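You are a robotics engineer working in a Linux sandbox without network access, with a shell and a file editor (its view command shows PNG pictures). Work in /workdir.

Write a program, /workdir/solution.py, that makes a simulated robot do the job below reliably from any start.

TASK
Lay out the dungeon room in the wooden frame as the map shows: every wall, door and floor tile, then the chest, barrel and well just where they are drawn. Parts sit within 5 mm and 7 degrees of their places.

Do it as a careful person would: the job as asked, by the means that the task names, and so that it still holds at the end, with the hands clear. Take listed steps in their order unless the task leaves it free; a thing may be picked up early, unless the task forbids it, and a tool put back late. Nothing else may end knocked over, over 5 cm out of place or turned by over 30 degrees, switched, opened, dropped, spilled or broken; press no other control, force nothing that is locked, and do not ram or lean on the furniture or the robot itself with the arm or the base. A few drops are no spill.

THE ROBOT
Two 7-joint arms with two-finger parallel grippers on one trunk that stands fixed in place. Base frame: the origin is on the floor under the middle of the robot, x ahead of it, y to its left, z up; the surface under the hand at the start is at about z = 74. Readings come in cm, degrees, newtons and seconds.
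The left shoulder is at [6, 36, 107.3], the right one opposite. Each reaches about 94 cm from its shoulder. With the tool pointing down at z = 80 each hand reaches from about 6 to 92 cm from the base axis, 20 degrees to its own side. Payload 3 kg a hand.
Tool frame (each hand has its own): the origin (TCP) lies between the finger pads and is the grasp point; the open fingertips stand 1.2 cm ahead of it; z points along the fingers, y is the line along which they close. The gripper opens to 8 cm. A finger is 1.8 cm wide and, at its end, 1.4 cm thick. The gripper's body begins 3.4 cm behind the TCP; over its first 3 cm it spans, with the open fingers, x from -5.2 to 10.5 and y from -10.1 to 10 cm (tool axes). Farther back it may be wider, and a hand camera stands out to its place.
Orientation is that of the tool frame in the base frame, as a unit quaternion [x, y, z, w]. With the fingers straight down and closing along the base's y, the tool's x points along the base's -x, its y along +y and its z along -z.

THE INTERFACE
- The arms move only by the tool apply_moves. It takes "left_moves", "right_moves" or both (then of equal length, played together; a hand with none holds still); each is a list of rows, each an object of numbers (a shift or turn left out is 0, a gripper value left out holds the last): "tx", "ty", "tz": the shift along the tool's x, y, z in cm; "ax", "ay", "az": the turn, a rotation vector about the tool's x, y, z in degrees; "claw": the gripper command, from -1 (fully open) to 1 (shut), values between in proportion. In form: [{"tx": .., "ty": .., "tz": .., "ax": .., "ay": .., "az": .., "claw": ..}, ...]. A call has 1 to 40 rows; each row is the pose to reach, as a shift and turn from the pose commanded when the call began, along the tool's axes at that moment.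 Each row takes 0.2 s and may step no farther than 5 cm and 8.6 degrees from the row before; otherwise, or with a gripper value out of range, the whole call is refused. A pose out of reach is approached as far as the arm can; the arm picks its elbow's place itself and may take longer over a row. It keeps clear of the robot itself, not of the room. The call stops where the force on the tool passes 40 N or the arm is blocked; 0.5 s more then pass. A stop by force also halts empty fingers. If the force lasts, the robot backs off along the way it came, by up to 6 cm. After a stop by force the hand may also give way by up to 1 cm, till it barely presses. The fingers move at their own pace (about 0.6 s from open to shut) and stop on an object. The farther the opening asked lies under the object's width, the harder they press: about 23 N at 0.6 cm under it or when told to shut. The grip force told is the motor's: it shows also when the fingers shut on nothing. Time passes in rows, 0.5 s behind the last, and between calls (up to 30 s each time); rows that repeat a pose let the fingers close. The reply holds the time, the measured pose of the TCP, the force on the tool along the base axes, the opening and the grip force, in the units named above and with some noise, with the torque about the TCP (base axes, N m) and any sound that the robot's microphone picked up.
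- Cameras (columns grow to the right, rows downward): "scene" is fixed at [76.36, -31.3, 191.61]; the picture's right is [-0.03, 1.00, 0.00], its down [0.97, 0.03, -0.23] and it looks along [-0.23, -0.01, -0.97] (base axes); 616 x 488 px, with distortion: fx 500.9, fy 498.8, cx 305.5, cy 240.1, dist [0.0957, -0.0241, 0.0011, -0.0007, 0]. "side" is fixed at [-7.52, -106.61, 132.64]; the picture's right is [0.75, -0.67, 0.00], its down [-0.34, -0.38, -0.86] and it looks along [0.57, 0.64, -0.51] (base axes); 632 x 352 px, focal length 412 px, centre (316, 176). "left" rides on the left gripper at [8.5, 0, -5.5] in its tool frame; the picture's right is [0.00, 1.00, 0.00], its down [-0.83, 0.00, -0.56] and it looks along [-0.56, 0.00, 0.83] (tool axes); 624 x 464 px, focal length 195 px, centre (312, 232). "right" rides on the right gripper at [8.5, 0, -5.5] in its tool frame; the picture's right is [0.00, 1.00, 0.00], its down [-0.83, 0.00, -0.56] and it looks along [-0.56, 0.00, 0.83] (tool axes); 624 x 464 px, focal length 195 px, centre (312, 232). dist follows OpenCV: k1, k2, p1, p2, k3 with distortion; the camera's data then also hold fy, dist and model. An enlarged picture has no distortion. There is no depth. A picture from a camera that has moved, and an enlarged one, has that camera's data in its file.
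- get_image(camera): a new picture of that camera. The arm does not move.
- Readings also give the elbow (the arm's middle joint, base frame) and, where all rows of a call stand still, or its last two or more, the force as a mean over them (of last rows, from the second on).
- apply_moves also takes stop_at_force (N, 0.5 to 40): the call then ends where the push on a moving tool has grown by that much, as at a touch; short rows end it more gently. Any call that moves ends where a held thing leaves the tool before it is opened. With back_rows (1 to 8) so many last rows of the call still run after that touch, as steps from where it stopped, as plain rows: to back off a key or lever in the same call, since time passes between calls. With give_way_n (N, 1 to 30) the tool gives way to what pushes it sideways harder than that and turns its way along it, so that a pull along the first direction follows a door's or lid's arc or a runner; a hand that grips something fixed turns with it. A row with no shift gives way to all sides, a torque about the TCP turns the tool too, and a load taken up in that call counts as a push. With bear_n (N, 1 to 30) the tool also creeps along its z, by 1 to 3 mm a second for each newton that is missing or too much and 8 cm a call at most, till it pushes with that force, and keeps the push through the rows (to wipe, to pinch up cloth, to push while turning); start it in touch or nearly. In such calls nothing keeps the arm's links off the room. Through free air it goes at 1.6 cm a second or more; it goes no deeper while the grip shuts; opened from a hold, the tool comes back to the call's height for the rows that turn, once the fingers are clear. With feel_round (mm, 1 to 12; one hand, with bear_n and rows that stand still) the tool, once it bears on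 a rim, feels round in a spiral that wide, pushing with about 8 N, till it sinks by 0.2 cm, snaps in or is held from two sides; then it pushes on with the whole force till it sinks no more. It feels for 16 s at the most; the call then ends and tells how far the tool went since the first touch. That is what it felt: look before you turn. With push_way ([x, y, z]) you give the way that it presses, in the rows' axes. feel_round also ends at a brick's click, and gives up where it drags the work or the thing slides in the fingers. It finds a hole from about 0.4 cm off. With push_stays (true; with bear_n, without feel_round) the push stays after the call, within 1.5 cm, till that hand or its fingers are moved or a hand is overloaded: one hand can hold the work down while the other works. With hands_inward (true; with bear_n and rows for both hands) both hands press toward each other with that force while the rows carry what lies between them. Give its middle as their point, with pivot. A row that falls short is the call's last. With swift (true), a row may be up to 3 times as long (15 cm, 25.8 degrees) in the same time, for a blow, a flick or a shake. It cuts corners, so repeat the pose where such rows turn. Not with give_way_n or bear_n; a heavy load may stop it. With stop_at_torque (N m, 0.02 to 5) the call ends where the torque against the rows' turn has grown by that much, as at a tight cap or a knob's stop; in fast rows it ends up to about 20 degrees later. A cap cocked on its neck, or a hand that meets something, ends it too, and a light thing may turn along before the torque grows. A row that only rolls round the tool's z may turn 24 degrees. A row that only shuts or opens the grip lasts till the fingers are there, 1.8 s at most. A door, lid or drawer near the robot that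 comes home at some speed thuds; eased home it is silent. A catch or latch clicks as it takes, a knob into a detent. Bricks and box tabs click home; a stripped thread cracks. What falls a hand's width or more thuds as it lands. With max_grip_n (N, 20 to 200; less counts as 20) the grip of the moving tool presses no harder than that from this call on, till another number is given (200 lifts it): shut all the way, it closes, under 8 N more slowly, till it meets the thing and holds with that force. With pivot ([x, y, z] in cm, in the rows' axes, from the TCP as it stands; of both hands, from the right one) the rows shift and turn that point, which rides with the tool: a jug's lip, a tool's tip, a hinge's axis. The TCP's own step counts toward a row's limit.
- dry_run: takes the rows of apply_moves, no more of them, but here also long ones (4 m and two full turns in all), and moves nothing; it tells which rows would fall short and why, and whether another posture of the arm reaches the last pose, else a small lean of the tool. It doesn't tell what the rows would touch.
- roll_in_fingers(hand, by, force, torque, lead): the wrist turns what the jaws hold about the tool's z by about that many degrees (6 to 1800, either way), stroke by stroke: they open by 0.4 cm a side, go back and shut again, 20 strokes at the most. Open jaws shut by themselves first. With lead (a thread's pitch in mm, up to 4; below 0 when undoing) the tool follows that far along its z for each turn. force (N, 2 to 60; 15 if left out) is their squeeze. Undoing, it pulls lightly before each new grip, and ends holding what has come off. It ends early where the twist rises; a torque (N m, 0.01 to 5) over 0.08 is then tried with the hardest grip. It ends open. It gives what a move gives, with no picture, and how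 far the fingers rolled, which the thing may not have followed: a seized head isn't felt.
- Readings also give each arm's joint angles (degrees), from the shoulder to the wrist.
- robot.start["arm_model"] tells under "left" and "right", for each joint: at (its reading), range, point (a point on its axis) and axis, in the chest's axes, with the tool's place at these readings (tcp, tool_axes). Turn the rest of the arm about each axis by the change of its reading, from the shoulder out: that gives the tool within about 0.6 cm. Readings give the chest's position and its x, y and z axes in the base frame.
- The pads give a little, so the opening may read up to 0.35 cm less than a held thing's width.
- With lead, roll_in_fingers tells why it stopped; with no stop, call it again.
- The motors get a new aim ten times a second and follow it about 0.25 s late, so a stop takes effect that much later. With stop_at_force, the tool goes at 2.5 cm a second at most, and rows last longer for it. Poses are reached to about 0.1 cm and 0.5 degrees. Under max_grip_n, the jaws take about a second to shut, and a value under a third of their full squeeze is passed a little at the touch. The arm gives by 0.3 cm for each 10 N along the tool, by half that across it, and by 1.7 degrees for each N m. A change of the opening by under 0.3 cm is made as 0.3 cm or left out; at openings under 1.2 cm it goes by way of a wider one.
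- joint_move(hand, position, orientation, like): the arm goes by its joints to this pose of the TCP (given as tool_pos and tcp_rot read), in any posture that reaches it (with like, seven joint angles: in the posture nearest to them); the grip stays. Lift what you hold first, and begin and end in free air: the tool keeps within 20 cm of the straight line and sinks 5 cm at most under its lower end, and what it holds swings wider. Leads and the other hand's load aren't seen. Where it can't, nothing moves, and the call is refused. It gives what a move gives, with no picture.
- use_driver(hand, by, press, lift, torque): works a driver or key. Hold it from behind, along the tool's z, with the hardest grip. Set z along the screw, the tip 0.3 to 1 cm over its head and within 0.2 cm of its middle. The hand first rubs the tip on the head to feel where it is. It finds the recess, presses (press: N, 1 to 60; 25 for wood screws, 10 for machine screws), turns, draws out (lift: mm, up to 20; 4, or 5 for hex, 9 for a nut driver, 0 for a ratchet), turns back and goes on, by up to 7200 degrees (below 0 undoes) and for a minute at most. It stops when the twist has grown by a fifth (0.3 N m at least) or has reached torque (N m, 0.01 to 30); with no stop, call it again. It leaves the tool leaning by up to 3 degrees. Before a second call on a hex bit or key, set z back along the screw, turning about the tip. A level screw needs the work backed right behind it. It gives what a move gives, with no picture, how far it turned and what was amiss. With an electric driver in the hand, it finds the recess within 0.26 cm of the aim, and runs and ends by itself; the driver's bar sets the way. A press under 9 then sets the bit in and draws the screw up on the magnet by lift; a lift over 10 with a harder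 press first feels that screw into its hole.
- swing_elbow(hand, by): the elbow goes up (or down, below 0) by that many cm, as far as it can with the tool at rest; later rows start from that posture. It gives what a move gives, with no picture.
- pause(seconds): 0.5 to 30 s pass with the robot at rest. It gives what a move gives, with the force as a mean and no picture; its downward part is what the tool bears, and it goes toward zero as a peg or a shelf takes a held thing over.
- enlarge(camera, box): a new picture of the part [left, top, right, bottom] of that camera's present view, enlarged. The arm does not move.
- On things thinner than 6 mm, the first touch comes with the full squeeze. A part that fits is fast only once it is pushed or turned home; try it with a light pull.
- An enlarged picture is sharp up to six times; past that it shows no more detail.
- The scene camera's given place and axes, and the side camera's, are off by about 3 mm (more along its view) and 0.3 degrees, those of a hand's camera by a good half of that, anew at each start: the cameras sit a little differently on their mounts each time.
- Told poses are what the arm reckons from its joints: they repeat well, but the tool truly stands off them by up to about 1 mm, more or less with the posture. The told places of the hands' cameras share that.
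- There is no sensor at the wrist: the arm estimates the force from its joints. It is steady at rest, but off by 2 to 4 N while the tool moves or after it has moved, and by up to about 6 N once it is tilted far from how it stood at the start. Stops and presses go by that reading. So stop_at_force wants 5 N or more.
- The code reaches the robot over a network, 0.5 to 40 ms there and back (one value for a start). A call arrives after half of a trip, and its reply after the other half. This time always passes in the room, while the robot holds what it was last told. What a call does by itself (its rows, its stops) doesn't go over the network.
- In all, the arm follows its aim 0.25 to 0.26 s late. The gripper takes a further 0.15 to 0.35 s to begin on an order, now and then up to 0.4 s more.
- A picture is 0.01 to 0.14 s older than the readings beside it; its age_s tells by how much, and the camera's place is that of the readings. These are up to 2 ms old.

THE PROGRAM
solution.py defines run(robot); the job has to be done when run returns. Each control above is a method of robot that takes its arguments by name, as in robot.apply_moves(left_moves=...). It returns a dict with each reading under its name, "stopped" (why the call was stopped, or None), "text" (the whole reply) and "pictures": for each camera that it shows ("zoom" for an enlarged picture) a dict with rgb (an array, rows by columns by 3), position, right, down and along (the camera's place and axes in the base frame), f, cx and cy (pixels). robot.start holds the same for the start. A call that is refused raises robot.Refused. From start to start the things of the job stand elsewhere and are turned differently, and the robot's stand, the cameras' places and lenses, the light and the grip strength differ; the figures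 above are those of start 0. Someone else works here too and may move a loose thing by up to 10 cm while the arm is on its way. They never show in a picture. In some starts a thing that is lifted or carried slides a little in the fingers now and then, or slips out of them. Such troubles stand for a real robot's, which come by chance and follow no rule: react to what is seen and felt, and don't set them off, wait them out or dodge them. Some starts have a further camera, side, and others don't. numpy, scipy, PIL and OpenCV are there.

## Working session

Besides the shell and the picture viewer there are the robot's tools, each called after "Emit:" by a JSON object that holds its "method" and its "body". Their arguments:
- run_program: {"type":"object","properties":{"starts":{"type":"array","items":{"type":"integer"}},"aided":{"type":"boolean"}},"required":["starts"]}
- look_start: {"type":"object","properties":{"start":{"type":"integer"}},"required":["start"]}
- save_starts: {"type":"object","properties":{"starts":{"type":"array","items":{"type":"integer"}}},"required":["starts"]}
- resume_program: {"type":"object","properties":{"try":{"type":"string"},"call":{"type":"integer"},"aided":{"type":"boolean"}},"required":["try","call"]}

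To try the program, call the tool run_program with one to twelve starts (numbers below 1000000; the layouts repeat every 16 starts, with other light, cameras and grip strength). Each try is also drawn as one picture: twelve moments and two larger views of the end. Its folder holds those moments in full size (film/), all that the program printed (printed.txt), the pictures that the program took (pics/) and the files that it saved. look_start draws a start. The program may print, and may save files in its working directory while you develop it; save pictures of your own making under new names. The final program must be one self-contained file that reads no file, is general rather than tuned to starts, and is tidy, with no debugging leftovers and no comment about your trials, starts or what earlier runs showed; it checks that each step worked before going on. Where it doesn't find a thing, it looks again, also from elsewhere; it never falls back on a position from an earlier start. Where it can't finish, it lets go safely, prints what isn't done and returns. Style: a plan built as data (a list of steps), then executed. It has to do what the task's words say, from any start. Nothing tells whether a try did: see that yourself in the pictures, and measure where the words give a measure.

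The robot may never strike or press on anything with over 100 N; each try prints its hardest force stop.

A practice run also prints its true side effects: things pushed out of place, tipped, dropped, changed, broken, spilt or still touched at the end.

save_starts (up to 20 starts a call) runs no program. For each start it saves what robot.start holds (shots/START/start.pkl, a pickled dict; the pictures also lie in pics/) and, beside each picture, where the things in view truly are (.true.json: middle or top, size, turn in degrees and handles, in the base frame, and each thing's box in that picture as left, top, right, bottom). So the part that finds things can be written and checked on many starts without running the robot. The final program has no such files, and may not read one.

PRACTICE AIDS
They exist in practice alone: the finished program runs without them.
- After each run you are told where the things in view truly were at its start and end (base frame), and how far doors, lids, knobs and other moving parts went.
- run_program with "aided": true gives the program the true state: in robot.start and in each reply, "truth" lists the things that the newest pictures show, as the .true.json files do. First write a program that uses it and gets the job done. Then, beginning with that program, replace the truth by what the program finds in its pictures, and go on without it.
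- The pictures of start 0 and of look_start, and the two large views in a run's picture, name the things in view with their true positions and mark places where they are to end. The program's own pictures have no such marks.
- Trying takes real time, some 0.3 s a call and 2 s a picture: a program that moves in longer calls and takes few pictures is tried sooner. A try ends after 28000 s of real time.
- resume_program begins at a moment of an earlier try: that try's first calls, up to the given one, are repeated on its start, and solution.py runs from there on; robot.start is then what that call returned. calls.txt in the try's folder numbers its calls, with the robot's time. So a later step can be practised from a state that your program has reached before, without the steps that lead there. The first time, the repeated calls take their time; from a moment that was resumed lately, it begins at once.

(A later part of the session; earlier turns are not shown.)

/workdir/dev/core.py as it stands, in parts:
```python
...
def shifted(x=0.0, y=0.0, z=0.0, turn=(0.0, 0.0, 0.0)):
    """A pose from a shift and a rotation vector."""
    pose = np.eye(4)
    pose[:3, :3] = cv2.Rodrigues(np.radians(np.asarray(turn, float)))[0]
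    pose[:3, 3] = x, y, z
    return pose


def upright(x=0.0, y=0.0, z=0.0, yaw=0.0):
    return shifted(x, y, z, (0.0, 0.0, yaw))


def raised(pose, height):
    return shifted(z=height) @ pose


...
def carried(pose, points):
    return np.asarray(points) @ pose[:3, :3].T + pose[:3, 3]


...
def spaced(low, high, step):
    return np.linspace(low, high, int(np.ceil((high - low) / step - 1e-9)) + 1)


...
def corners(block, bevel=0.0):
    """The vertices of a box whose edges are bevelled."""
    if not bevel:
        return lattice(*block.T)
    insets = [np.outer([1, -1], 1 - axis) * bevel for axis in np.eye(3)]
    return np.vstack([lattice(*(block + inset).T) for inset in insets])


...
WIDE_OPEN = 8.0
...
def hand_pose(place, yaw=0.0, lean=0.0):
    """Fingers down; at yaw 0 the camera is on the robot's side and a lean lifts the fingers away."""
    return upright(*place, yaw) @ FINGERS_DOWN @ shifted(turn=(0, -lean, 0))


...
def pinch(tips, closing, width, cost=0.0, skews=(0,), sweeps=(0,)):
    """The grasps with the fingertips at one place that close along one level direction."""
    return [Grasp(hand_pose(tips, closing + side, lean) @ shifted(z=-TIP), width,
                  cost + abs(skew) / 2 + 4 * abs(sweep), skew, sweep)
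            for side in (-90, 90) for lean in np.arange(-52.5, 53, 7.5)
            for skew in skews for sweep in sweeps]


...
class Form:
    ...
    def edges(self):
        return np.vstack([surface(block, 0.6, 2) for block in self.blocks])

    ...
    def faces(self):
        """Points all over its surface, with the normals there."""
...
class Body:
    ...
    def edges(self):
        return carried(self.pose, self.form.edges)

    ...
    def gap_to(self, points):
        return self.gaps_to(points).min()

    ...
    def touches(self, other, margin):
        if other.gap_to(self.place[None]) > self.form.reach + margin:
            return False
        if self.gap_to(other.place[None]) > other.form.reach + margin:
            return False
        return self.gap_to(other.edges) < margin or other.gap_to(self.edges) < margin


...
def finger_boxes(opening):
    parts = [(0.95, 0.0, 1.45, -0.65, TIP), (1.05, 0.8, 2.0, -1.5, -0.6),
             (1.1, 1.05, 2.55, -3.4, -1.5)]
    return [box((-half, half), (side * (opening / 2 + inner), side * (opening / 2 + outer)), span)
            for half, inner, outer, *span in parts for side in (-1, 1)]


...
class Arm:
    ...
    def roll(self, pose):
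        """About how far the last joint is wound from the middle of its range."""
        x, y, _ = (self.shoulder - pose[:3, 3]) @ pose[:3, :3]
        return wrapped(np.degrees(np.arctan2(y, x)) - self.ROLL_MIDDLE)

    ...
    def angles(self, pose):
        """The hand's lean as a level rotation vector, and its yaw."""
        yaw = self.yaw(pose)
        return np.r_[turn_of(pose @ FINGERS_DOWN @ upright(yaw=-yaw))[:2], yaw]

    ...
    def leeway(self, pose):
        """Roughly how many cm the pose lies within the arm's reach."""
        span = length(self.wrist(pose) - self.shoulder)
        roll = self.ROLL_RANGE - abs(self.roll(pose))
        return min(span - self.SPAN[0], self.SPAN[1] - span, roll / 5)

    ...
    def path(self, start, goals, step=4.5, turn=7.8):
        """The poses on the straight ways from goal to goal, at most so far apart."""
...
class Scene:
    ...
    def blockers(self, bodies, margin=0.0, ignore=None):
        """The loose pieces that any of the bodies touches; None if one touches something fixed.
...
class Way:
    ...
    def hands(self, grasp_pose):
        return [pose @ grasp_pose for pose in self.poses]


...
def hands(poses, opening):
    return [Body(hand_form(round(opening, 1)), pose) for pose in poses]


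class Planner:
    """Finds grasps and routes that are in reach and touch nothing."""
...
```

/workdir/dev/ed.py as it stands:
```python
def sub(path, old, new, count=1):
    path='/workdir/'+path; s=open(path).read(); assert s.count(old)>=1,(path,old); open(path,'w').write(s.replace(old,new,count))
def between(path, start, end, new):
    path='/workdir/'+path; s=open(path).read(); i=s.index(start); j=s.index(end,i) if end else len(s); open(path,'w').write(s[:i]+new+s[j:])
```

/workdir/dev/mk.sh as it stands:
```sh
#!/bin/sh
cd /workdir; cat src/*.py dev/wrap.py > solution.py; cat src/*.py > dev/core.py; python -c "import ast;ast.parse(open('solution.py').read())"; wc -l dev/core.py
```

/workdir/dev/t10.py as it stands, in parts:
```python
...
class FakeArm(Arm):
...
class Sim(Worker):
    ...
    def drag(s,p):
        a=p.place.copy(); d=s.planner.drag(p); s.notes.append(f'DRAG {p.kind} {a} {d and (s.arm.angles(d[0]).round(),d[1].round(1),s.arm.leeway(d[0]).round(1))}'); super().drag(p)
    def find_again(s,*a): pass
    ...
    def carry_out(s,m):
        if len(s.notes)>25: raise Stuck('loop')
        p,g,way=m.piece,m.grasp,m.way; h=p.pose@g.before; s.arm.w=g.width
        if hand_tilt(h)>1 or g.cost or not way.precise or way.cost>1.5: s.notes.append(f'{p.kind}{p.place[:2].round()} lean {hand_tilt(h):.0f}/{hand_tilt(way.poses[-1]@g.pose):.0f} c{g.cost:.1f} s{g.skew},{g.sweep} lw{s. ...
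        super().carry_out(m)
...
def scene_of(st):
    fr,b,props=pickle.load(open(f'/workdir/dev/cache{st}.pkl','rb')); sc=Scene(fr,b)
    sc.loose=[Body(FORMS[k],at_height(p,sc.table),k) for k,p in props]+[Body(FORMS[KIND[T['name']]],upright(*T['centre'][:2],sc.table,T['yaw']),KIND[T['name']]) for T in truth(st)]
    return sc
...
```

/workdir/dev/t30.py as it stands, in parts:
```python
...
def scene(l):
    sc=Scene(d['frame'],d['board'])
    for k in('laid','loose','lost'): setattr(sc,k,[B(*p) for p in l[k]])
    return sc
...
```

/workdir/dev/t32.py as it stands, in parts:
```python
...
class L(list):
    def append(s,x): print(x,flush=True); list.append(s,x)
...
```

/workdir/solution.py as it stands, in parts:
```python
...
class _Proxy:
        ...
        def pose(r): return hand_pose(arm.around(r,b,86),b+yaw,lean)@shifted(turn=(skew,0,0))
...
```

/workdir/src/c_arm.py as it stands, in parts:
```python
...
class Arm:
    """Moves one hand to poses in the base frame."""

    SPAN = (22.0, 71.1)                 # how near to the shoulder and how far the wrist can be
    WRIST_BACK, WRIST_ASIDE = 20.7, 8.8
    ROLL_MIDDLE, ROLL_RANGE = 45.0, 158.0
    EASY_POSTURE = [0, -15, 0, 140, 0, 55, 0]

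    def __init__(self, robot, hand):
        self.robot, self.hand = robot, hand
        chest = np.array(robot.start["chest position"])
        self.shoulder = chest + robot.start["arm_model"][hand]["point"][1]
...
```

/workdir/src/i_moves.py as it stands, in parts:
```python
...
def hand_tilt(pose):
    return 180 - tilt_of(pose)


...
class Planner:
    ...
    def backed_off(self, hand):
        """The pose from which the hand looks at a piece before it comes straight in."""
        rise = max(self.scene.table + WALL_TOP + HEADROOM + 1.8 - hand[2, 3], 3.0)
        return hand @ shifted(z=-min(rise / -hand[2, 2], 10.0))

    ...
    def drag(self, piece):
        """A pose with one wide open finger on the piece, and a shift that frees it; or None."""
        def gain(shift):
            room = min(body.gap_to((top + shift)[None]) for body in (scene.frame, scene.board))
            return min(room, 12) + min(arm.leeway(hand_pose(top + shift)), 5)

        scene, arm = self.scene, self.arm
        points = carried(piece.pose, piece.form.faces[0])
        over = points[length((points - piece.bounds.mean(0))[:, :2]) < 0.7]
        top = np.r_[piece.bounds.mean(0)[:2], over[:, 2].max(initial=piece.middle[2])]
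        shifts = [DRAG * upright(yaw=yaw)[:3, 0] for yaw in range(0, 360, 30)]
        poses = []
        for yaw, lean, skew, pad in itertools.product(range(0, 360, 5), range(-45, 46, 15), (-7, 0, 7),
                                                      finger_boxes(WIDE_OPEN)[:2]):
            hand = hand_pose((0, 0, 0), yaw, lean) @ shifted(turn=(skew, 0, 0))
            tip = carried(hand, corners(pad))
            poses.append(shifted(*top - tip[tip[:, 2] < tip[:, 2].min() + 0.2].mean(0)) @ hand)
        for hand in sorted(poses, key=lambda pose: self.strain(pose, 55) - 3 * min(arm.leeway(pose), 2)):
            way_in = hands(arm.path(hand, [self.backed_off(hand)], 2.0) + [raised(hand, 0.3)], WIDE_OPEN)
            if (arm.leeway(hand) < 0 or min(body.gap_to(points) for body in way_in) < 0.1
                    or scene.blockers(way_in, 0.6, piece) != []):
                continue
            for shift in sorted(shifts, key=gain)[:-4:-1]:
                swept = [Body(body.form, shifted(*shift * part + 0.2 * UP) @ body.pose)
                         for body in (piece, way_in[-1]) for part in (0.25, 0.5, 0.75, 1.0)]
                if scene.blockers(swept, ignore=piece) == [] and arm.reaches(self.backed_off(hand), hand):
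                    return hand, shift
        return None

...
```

Emit:
{"method": "run_program", "body": {"starts": [10]}}

```text
start 10: the program ran to its end; ended at 123 s after 150 calls; force stops 0; side effects: none; picture: runs/014_start10/film.png
truly, at the start (base frame, cm): flagstone tile middle [45.3, -5.8, 74.4], turned -98.0 degrees; iron grate tile middle [39.9, -23.9, 74.4], turned -8.0 degrees; flagstone tile middle [30.7, -31.6, 74.4], turned 16.0 degrees; flagstone tile middle [45.4, -70.8, 74.4], turned 50.0 degrees; straight wall tile middle [36.4, -10.2, 76.9], turned -167.0 degrees; double door corner tile middle [38.5, -55.8, 76.9], turned -107.0 degrees; blind corner tile middle [55.1, -16.5, 76.9], turned -107.0 degrees; straight wall tile middle [58.1, -63.7, 76.9], turned -146.0 degrees; straight wall tile middle [74.9, -7.8, 76.9], turned 175.0 degrees; door wall tile middle [48.7, -57.5, 76.9], turned -130.0 degrees; straight wall tile middle [64.7, -21.0, 76.9], turned -15.0 degrees; straight wall tile middle [67.5, -54.0, 76.9], turned -82.0 degrees; straight wall tile middle [59.2, -6.0, 76.9], turned 115.0 degrees; blind corner tile middle [64.0, -83.9, 76.9], turned 76.0 degrees; door wall tile middle [42.3, 6.3, 76.9], turned 176.0 degrees; blind corner tile middle [59.1, -73.4, 76.9], turned -132.0 degrees
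truly, at the end (base frame, cm): flagstone tile middle [45.3, -5.8, 74.4], turned -98.0 degrees; iron grate tile middle [39.9, -23.9, 74.4], turned -8.0 degrees; flagstone tile middle [30.7, -31.6, 74.4], turned 16.0 degrees; flagstone tile middle [45.4, -70.8, 74.4], turned 50.0 degrees; straight wall tile middle [36.4, -10.2, 76.9], turned -167.0 degrees; double door corner tile middle [38.5, -55.8, 76.9], turned -107.0 degrees; blind corner tile middle [55.1, -16.5, 76.9], turned -107.0 degrees; straight wall tile middle [58.1, -63.7, 76.9], turned -146.0 degrees; straight wall tile middle [74.9, -7.8, 76.9], turned 175.0 degrees; door wall tile middle [48.7, -57.5, 76.9], turned -130.0 degrees; straight wall tile middle [64.7, -21.0, 76.9], turned -15.0 degrees; straight wall tile middle [67.5, -54.0, 76.9], turned -82.0 degrees; straight wall tile middle [59.2, -6.0, 76.9], turned 115.0 degrees; blind corner tile middle [64.0, -83.9, 76.9], turned 76.0 degrees; door wall tile middle [42.3, 6.3, 76.9], turned 176.0 degrees; blind corner tile middle [59.1, -73.4, 76.9], turned -132.0 degrees
0 0 0 78.9 1.0:y0.08/0.4/j4=53 0.7:y0.10/0.3/j4=50 0.4:y0.10/0.3/j4=48 0.1:y0.10/0.4/j4=47 -0.2:y0.07/0.3/j4=39 -0.5:y0.07/0.3/j4=38 -0.8:y0.04/0.5/j4=28 -1.1:y0.18/0.3/j4=28 -1.4:n0.48/0.3/j4=28
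0 30 0 87.6 1.0:y0.10/0.4/j4=52 0.7:y0.07/0.4/j4=50 0.4:y0.05/0.2/j4=47 0.1:y0.07/0.2/j4=46 -0.2:y0.07/0.6/j4=42 -0.5:y0.09/0.4/j4=37 -0.8:y0.07/0.2/j4=28 -1.1:n0.32/0.1/j4=28 -1.4:n0.65/0.2/j4=23
10 30 7 87.8 1.0:y0.08/0.2/j4=52 0.7:y0.07/0.5/j4=51 0.4:y0.04/0.7/j4=48 0.1:y0.06/0.3/j4=45 -0.2:y0.11/0.3/j4=41 -0.5:y0.08/0.3/j4=36 -0.8:y0.04/0.7/j4=30 -1.1:n0.32/0.7/j4=30 -1.4:n0.62/0.7/j4=30
180 -45 0 89.8 1.0:y0.03/0.3/j4=48 0.7:y0.06/0.4/j4=46 0.4:y0.03/0.3/j4=44 0.1:y0.07/0.4/j4=42 -0.2:y0.07/0.2/j4=38 -0.5:y0.03/0.5/j4=34 -0.8:y0.14/0.1/j4=25 -1.1:n0.31/0.4/j4=26 -1.4:n0.65/0.4/j4=26
170 -45 0 89.7 1.0:y0.09/0.1/j4=46 0.7:y0.12/0.1/j4=45 0.4:y0.10/0.1/j4=41 0.1:y0.07/0.1/j4=39 -0.2:y0.12/0.1/j4=35 -0.5:y0.11/0.3/j4=32 -0.8:y0.08/0.3/j4=25 -1.1:n0.31/0.4/j4=26 -1.4:n0.63/0.4/j4=26
60 30 15 87.0 1.0:y0.06/0.3/j4=53 0.7:y0.01/0.5/j4=50 0.4:y0.08/0.6/j4=48 0.1:y0.03/0.3/j4=46 -0.2:y0.06/0.4/j4=40 -0.5:y0.09/0.3/j4=38 -0.8:y0.06/0.2/j4=30 -1.1:n0.27/0.2/j4=30 -1.4:n0.58/0.1/j4=27
140 -40 -10 85.0 1.0:y0.05/0.4/j4=49 0.7:y0.03/0.3/j4=47 0.4:y0.06/0.5/j4=45 0.1:y0.08/0.3/j4=42 -0.2:y0.06/0.5/j4=36 -0.5:y0.05/0.3/j4=33 -0.8:y0.14/0.3/j4=29 -1.1:n0.38/0.3/j4=29 -1.4:n0.65/0.3/j4=28
[-17.7, -15.6, 17.0, 139.7, 5.7, 55.3, -4.8]
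[0.4, -14.7, -0.4, 139.7, 0.0, 54.8, 0.1] [ 50.96 -36.   103.96]
```

```bash
cd /workdir && sed -i 's/SPAN = (22.0, 71.1) /SPAN = (22.0, 71.7) /' src/c_arm.py && sed -i "s/if len(s.notes)>25: raise Stuck('loop')/if len(s.notes)>25: raise Stuck('loop')/; s/a=p.place.copy(); d=s.planner.drag(p);/a=p.place.round(1); d=s.planner.drag(p); assert d,('no drag',p.kind,a);/" dev/t10.py && dev/mk.sh; cd dev; (timeout 280 python t10.py 8 > a.txt 2>&1 &) ; timeout 280 python t10.py 10 2>&1 | tail; sleep 20; cat a.txt
```

```text
2490 dev/core.py
  File "/workdir/dev/core.py", line 2464, in keep_in_reach
    self.worker.set_aside(prop)
    ~~~~~~~~~~~~~~~~~~~~~^^^^^^
  File "/workdir/dev/core.py", line 2279, in set_aside
    self.drag(piece)
    ~~~~~~~~~^^^^^^^
  File "/workdir/dev/t10.py", line 20, in drag
    a=p.place.round(1); d=s.planner.drag(p); assert d,('no drag',p.kind,a); s.notes.append(f'DRAG {p.kind} {a} {d and (s.arm.angles(d[0]).round(),d[1].round(1),s.arm.leeway(d[0]).round(1))}'); super().drag(p)
                                                    ^
AssertionError: ('no drag', 'well', array([ 88.1, -64.3,  74.1]))
8 32 s; rows 1765 ['flagstone[44.  5.] lean 0/0 c1.9 s0,0 lw7.9 w0.6', 'wall[75. -6.] lean 0/0 c2.0 s0,0 lw3.0 w0.0', 'corner[ 88. -66.] lean 45/45 c0.0 s0,0 lw0.5 w0.0 ASIDE [ 67. -63.] t0', 'chest[ 52. -21.] lean 8/8 c0.0 s0,0 lw20.8 w0.0 ASIDE [ 48. -14.] t0'] [2.9, 4.3, 5.2, 7.0, 3.2, 3.1, 3.1, 8.1, 2.8, 2.8, 3.4, 2.8, 2.9, 8.1, 4.0, 1.8, 2.9, 2.4, 8.1, 8.1, 8.1]
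```

```bash
cd /workdir/dev; cat > t29.py <<'E'
from t10 import *
sc=scene_of(10); arm=FakeArm(); self=Planner(sc,arm); scene=sc
piece=[p for p in sc.loose if p.kind=='well'][0]; res=[]
points = carried(piece.pose, piece.form.faces[0]); top=piece.place+(0,0,2)
def gapof(b): return min(b.gap_to(sc.board.edges),sc.board.gap_to(b.edges))
for yaw, lean, skew, k in itertools.product(range(0, 360, 5), np.arange(-52.5, 53, 7.5), (-7, 0, 7,14,-14),(0,1)):
    pad=finger_boxes(WIDE_OPEN)[k]
    hand = hand_pose((0, 0, 0), yaw, lean) @ shifted(turn=(skew, 0, 0))
    tips = carried(hand, corners(pad))
    hand=shifted(*top - tips[tips[:, 2] < tips[:, 2].min() + 0.2].mean(0)) @ hand
    lw=arm.leeway(hand)
    if lw<-.2: continue
    b=hands([hand],8)[0]
    if b.edges[:,2].min()<sc.table+.3: continue
    res.append((min(lw,gapof(b)),lw,gapof(b),yaw,lean,skew,k,b.edges[:,2].min()-sc.table,arm.roll(hand)))
for r in sorted(res)[::-1][:12]: print(np.array(r).round(2))
res=[]
for closing in range(0,180,5):
    for g in pinch((0,0,.85),closing,3.2,0,(0,-5,5,-10,10,-15,15),(0,-1,1)):
        h=piece.pose@g.before; lw=arm.leeway(h)
        if lw<-.5: continue
        b=hands([h],g.opening)[0]
        if b.edges[:,2].min()<sc.table+.15: continue
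        res.append((min(lw,gapof(b)),lw,gapof(b),closing,g.skew,g.sweep,*arm.angles(h).round(),h[2,3]-sc.table,b.edges[:,2].min()-sc.table,b.touches(piece,.15)))
print()
for r in sorted(res)[::-1][:12]: print(np.array(r).round(2))
E
timeout 400 python t29.py
```

```text
[ 0.18  0.23  0.18 85.   -7.5   7.    0.    0.77 58.36]
[ 0.18  0.18  0.6  90.   -7.5   7.    0.    0.77 63.99]
[  0.17   0.25   0.17 165.   -37.5    7.     0.     1.02 156.77]
[  0.11   0.41   0.11 355.    37.5    0.     1.     0.78 -17.14]
[ 0.06  0.06  0.96 95.   -7.5   7.    0.    0.77 69.64]
[   0.03    0.03    0.99  200.    -52.5   -14.      0.      2.   -157.84]
[  0.     0.16   0.   340.    30.    -7.     1.     0.93 -33.91]
[  0.     0.16   0.   160.   -30.     7.     0.     0.93 146.09]
[-0.01 -0.01  0.05 15.   37.5  14.    1.    1.4  -2.3 ]
[  -0.1    -0.1     0.07  250.    -45.    -14.      1.      0.38 -119.95]
[ -0.11  -0.11   1.37 100.    -7.5    7.     0.     0.77  75.3 ]
[ -0.13   0.07  -0.13 305.    15.    -7.     1.     0.8  -78.35]

[   0.32    0.32    0.61  150.    -15.     -1.     33.    -43.   -131.      2.52    0.2     0.  ]
[   0.21    0.21    0.38  145.    -10.     -1.     28.    -37.   -133.      2.38    0.2     1.  ]
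[   0.11    0.57    0.11  150.    -15.     -1.     27.    -38.   -130.      2.69    0.2     0.  ]
[   0.09    1.25    0.09  145.    -15.     -1.     29.    -46.   -136.      2.52    0.2     0.  ]
[   0.08    0.08    0.47  145.    -10.     -1.     33.    -42.   -134.      2.25    0.2     1.  ]
[  0.06   0.06   0.32 155.    15.     1.    12.   -24.    58.     2.94   0.2    0.  ]
[  0.05   0.05   0.7  155.    15.     1.    18.   -28.    57.     2.9    0.2    0.  ]
[  -0.03    1.02   -0.03  140.    -10.     -1.     29.    -44.   -139.      2.25    0.2     1.  ]
[ -0.05  -0.05  -0.03 155.    15.     1.     6.   -20.    59.     2.93   0.2    0.  ]
[  -0.05   -0.04   -0.05  120.     10.     -1.     33.    -41.   -149.      2.25    0.2     1.  ]
[ -0.05   0.66  -0.05 150.    15.     1.    16.   -29.    52.     2.9    0.2    0.  ]
[  -0.1     0.76   -0.1   135.     -5.     -1.     30.    -43.   -141.      1.97    0.2     1.  ]
```

```bash
cd /workdir/dev; cat > t29.py <<'E'
from t10 import *
sc=scene_of(10); arm=FakeArm(); self=Planner(sc,arm); scene=sc
piece=[p for p in sc.loose if p.kind=='well'][0]; res=[]
def gapof(b): return min(b.gap_to(sc.board.edges),sc.board.gap_to(b.edges))
for yaw, lean, skew, k,a in itertools.product(range(0, 360, 10), np.arange(-45, 46, 15), (-7, 0, 7),(0,1),(180,225,270)):
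    top=piece.place+(0,0,2)+0.8*upright(yaw=a)[:3,0]
    pad=finger_boxes(WIDE_OPEN)[k]
    hand = hand_pose((0, 0, 0), yaw, lean) @ shifted(turn=(skew, 0, 0))
    tips = carried(hand, corners(pad))
    hand=shifted(*top - tips[tips[:, 2] < tips[:, 2].min() + 0.2].mean(0)) @ hand
    lw=arm.leeway(hand)
    if lw<-.2: continue
    b=hands([hand],8)[0]
    if b.edges[:,2].min()<sc.table+.3: continue
    res.append((min(lw,gapof(b)),lw,gapof(b),yaw,lean,skew,k,a,b.edges[:,2].min()-sc.table,arm.roll(hand)))
for r in sorted(res)[::-1][:14]: print(np.array(r).round(2))
E
timeout 400 python t29.py
```

```text
[  0.44   0.44   0.58 340.    30.    -7.     1.   225.     0.93 -33.22]
[  0.44   0.44   0.58 160.   -30.     7.     0.   225.     0.93 146.78]
[  0.42   0.42   0.8   90.     0.     7.     0.   180.     0.76  66.44]
[  0.26   0.68   0.26 120.   -15.     7.     0.   225.     0.8   96.26]
[  0.26   0.68   0.26 300.    15.    -7.     1.   225.     0.8  -83.74]
[  0.21   0.73   0.21 160.   -45.     7.     0.   270.     1.12 154.36]
[  0.2    0.33   0.2   80.     0.     7.     0.   225.     0.76  55.64]
[  0.16   0.16   0.58  70.    30.     7.     0.   180.     0.93  54.99]
[  0.15   0.7    0.15 100.   -15.     7.     0.   270.     0.8   72.69]
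[  0.09   0.52   0.09 110.   -15.     7.     0.   270.     0.8   84.4 ]
[  0.08   0.08   0.41 300.    15.    -7.     1.   270.     0.8  -83.72]
[  0.08   0.08   0.41 120.   -15.     7.     0.   270.     0.8   96.28]
[  0.07   0.45   0.07 130.   -15.     7.     0.   180.     0.8  107.83]
[  0.07   0.45   0.07 310.    15.    -7.     1.   180.     0.8  -72.17]
```

```bash
cd /workdir && python - <<'E'
import sys; sys.path.insert(0,'dev')
from ed import *
between('src/i_moves.py','        for yaw, lean, skew, pad in itertools','            for shift in sorted(shifts','''        for yaw, lean, skew, pad in itertools.product(range(0, 360, 5), spaced(-45, 45, 7.5), (-7, 0, 7),
                                                      finger_boxes(WIDE_OPEN)[:2]):
            hand = hand_pose((0, 0, 0), yaw, lean) @ shifted(turn=(skew, 0, 0))
            tip = carried(hand, corners(pad))
            poses.append(shifted(*top - tip[tip[:, 2] < tip[:, 2].min() + 0.2].mean(0)) @ hand)
        for hand in sorted((pose for pose in poses if arm.leeway(pose) > 0),
                           key=lambda pose: hand_tilt(pose) / 10 - 3 * min(arm.leeway(pose), 2)):
            way_in = hands([raised(hand, 0.3)] + arm.path(hand, [self.backed_off(hand)], 2.0), WIDE_OPEN)
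            if scene.blockers(way_in, ignore=piece) != [] or min(body.gap_to(points) for body in way_in) < 0.1:
                continue
''')
sub('src/i_moves.py','for body in (piece, way_in[-1])','for body in (piece, way_in[0])')
E
dev/mk.sh; cd dev; timeout 400 python t10.py 10 2>&1 | tail
```

```text
2490 dev/core.py
keeping the well in reach: the well could not be taken where it lay
10 25 s; rows 1649 ['flagstone[45. -6.] lean 0/0 c1.0 s0,0 lw13.7 w0.6', 'flagstone[ 31. -32.] lean 8/8 c2.9 s0,0 lw1.3 w0.6', 'DRAG well [ 88.1 -64.3  74.1] (array([-7., -8., 95.]), array([-6.9, -4. ,  0. ]), np.float64(0.1))', 'well[ 81. -68.] lean 15/15 c0.0 s0,0 lw0.2 w0.0 ASIDE [ 68. -69.] t0'] [2.9, 3.1, 5.2, 3.2, 3.0, 2.9, 2.8, 2.8, 2.8, 3.0, 2.8, 2.8, 2.9, 3.3, 2.9, 2.9, 8.1, 8.1, 1.8, 8.1]
```

```bash
cd /workdir; ls; ls dev src runs; wc -l src/*.py; cat dev/mk.sh; df -h . | tail -1
```

```text
dev
pics
runs
shots
solution.py
src
start0
dev:
a.png
a.txt
b.png
cache0.pkl
cache10.pkl
cache12.pkl
cache13.pkl
cache14.pkl
cache2.pkl
cache6.pkl
cache8.pkl
cal0.npy
collect.py
core.py
data.py
ed.py
head.py
lib.py
m0.png
m1.png
m2.png
m3.png
mk.sh
mont.py
o.png
resume.py
sheet.py
stats.py
stats2.py
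t1.py
t10.py
t11.py
t12.py
t13.py
t14.py
t15.py
t16.py
t17.py
t18.py
t19.py
t2.py
t20.py
t21.py
t22.py
t23.py
t24.py
t25.py
t26.py
t27.py
t28.py
t29.py
t3.py
t30.py
t31.py
t32.py
t4.py
t5.py
t6.py
t7.py
t8.py
t9.py
tile.py
wrap.py

runs:
002_start0
003_start0
004_start0
005_start13
005_start6
006_start0
006_start10
006_start12
006_start14
006_start2
006_start8
007_start0
008_start0
009_start0
010_start0
012_start0
013_start10
014_start10

src:
a_base.py
b_models.py
c_arm.py
d_view.py
e_frame.py
f_sight.py
g_paint.py
g_skin.py
g_stereo.py
h_scene.py
i_moves.py
j_plan.py
k_work.py
l_job.py
   157 src/a_base.py
   296 src/b_models.py
   127 src/c_arm.py
   162 src/d_view.py
   161 src/e_frame.py
   197 src/f_sight.py
    74 src/g_paint.py
    89 src/g_skin.py
   146 src/g_stereo.py
   220 src/h_scene.py
   225 src/i_moves.py
   133 src/j_plan.py
   354 src/k_work.py
   149 src/l_job.py
  2490 total
#!/bin/sh
cd /workdir; cat src/*.py dev/wrap.py > solution.py; cat src/*.py > dev/core.py; python -c "import ast;ast.parse(open('solution.py').read())"; wc -l dev/core.py
/dev/vda        252G  2.3G   79G   3% /
```

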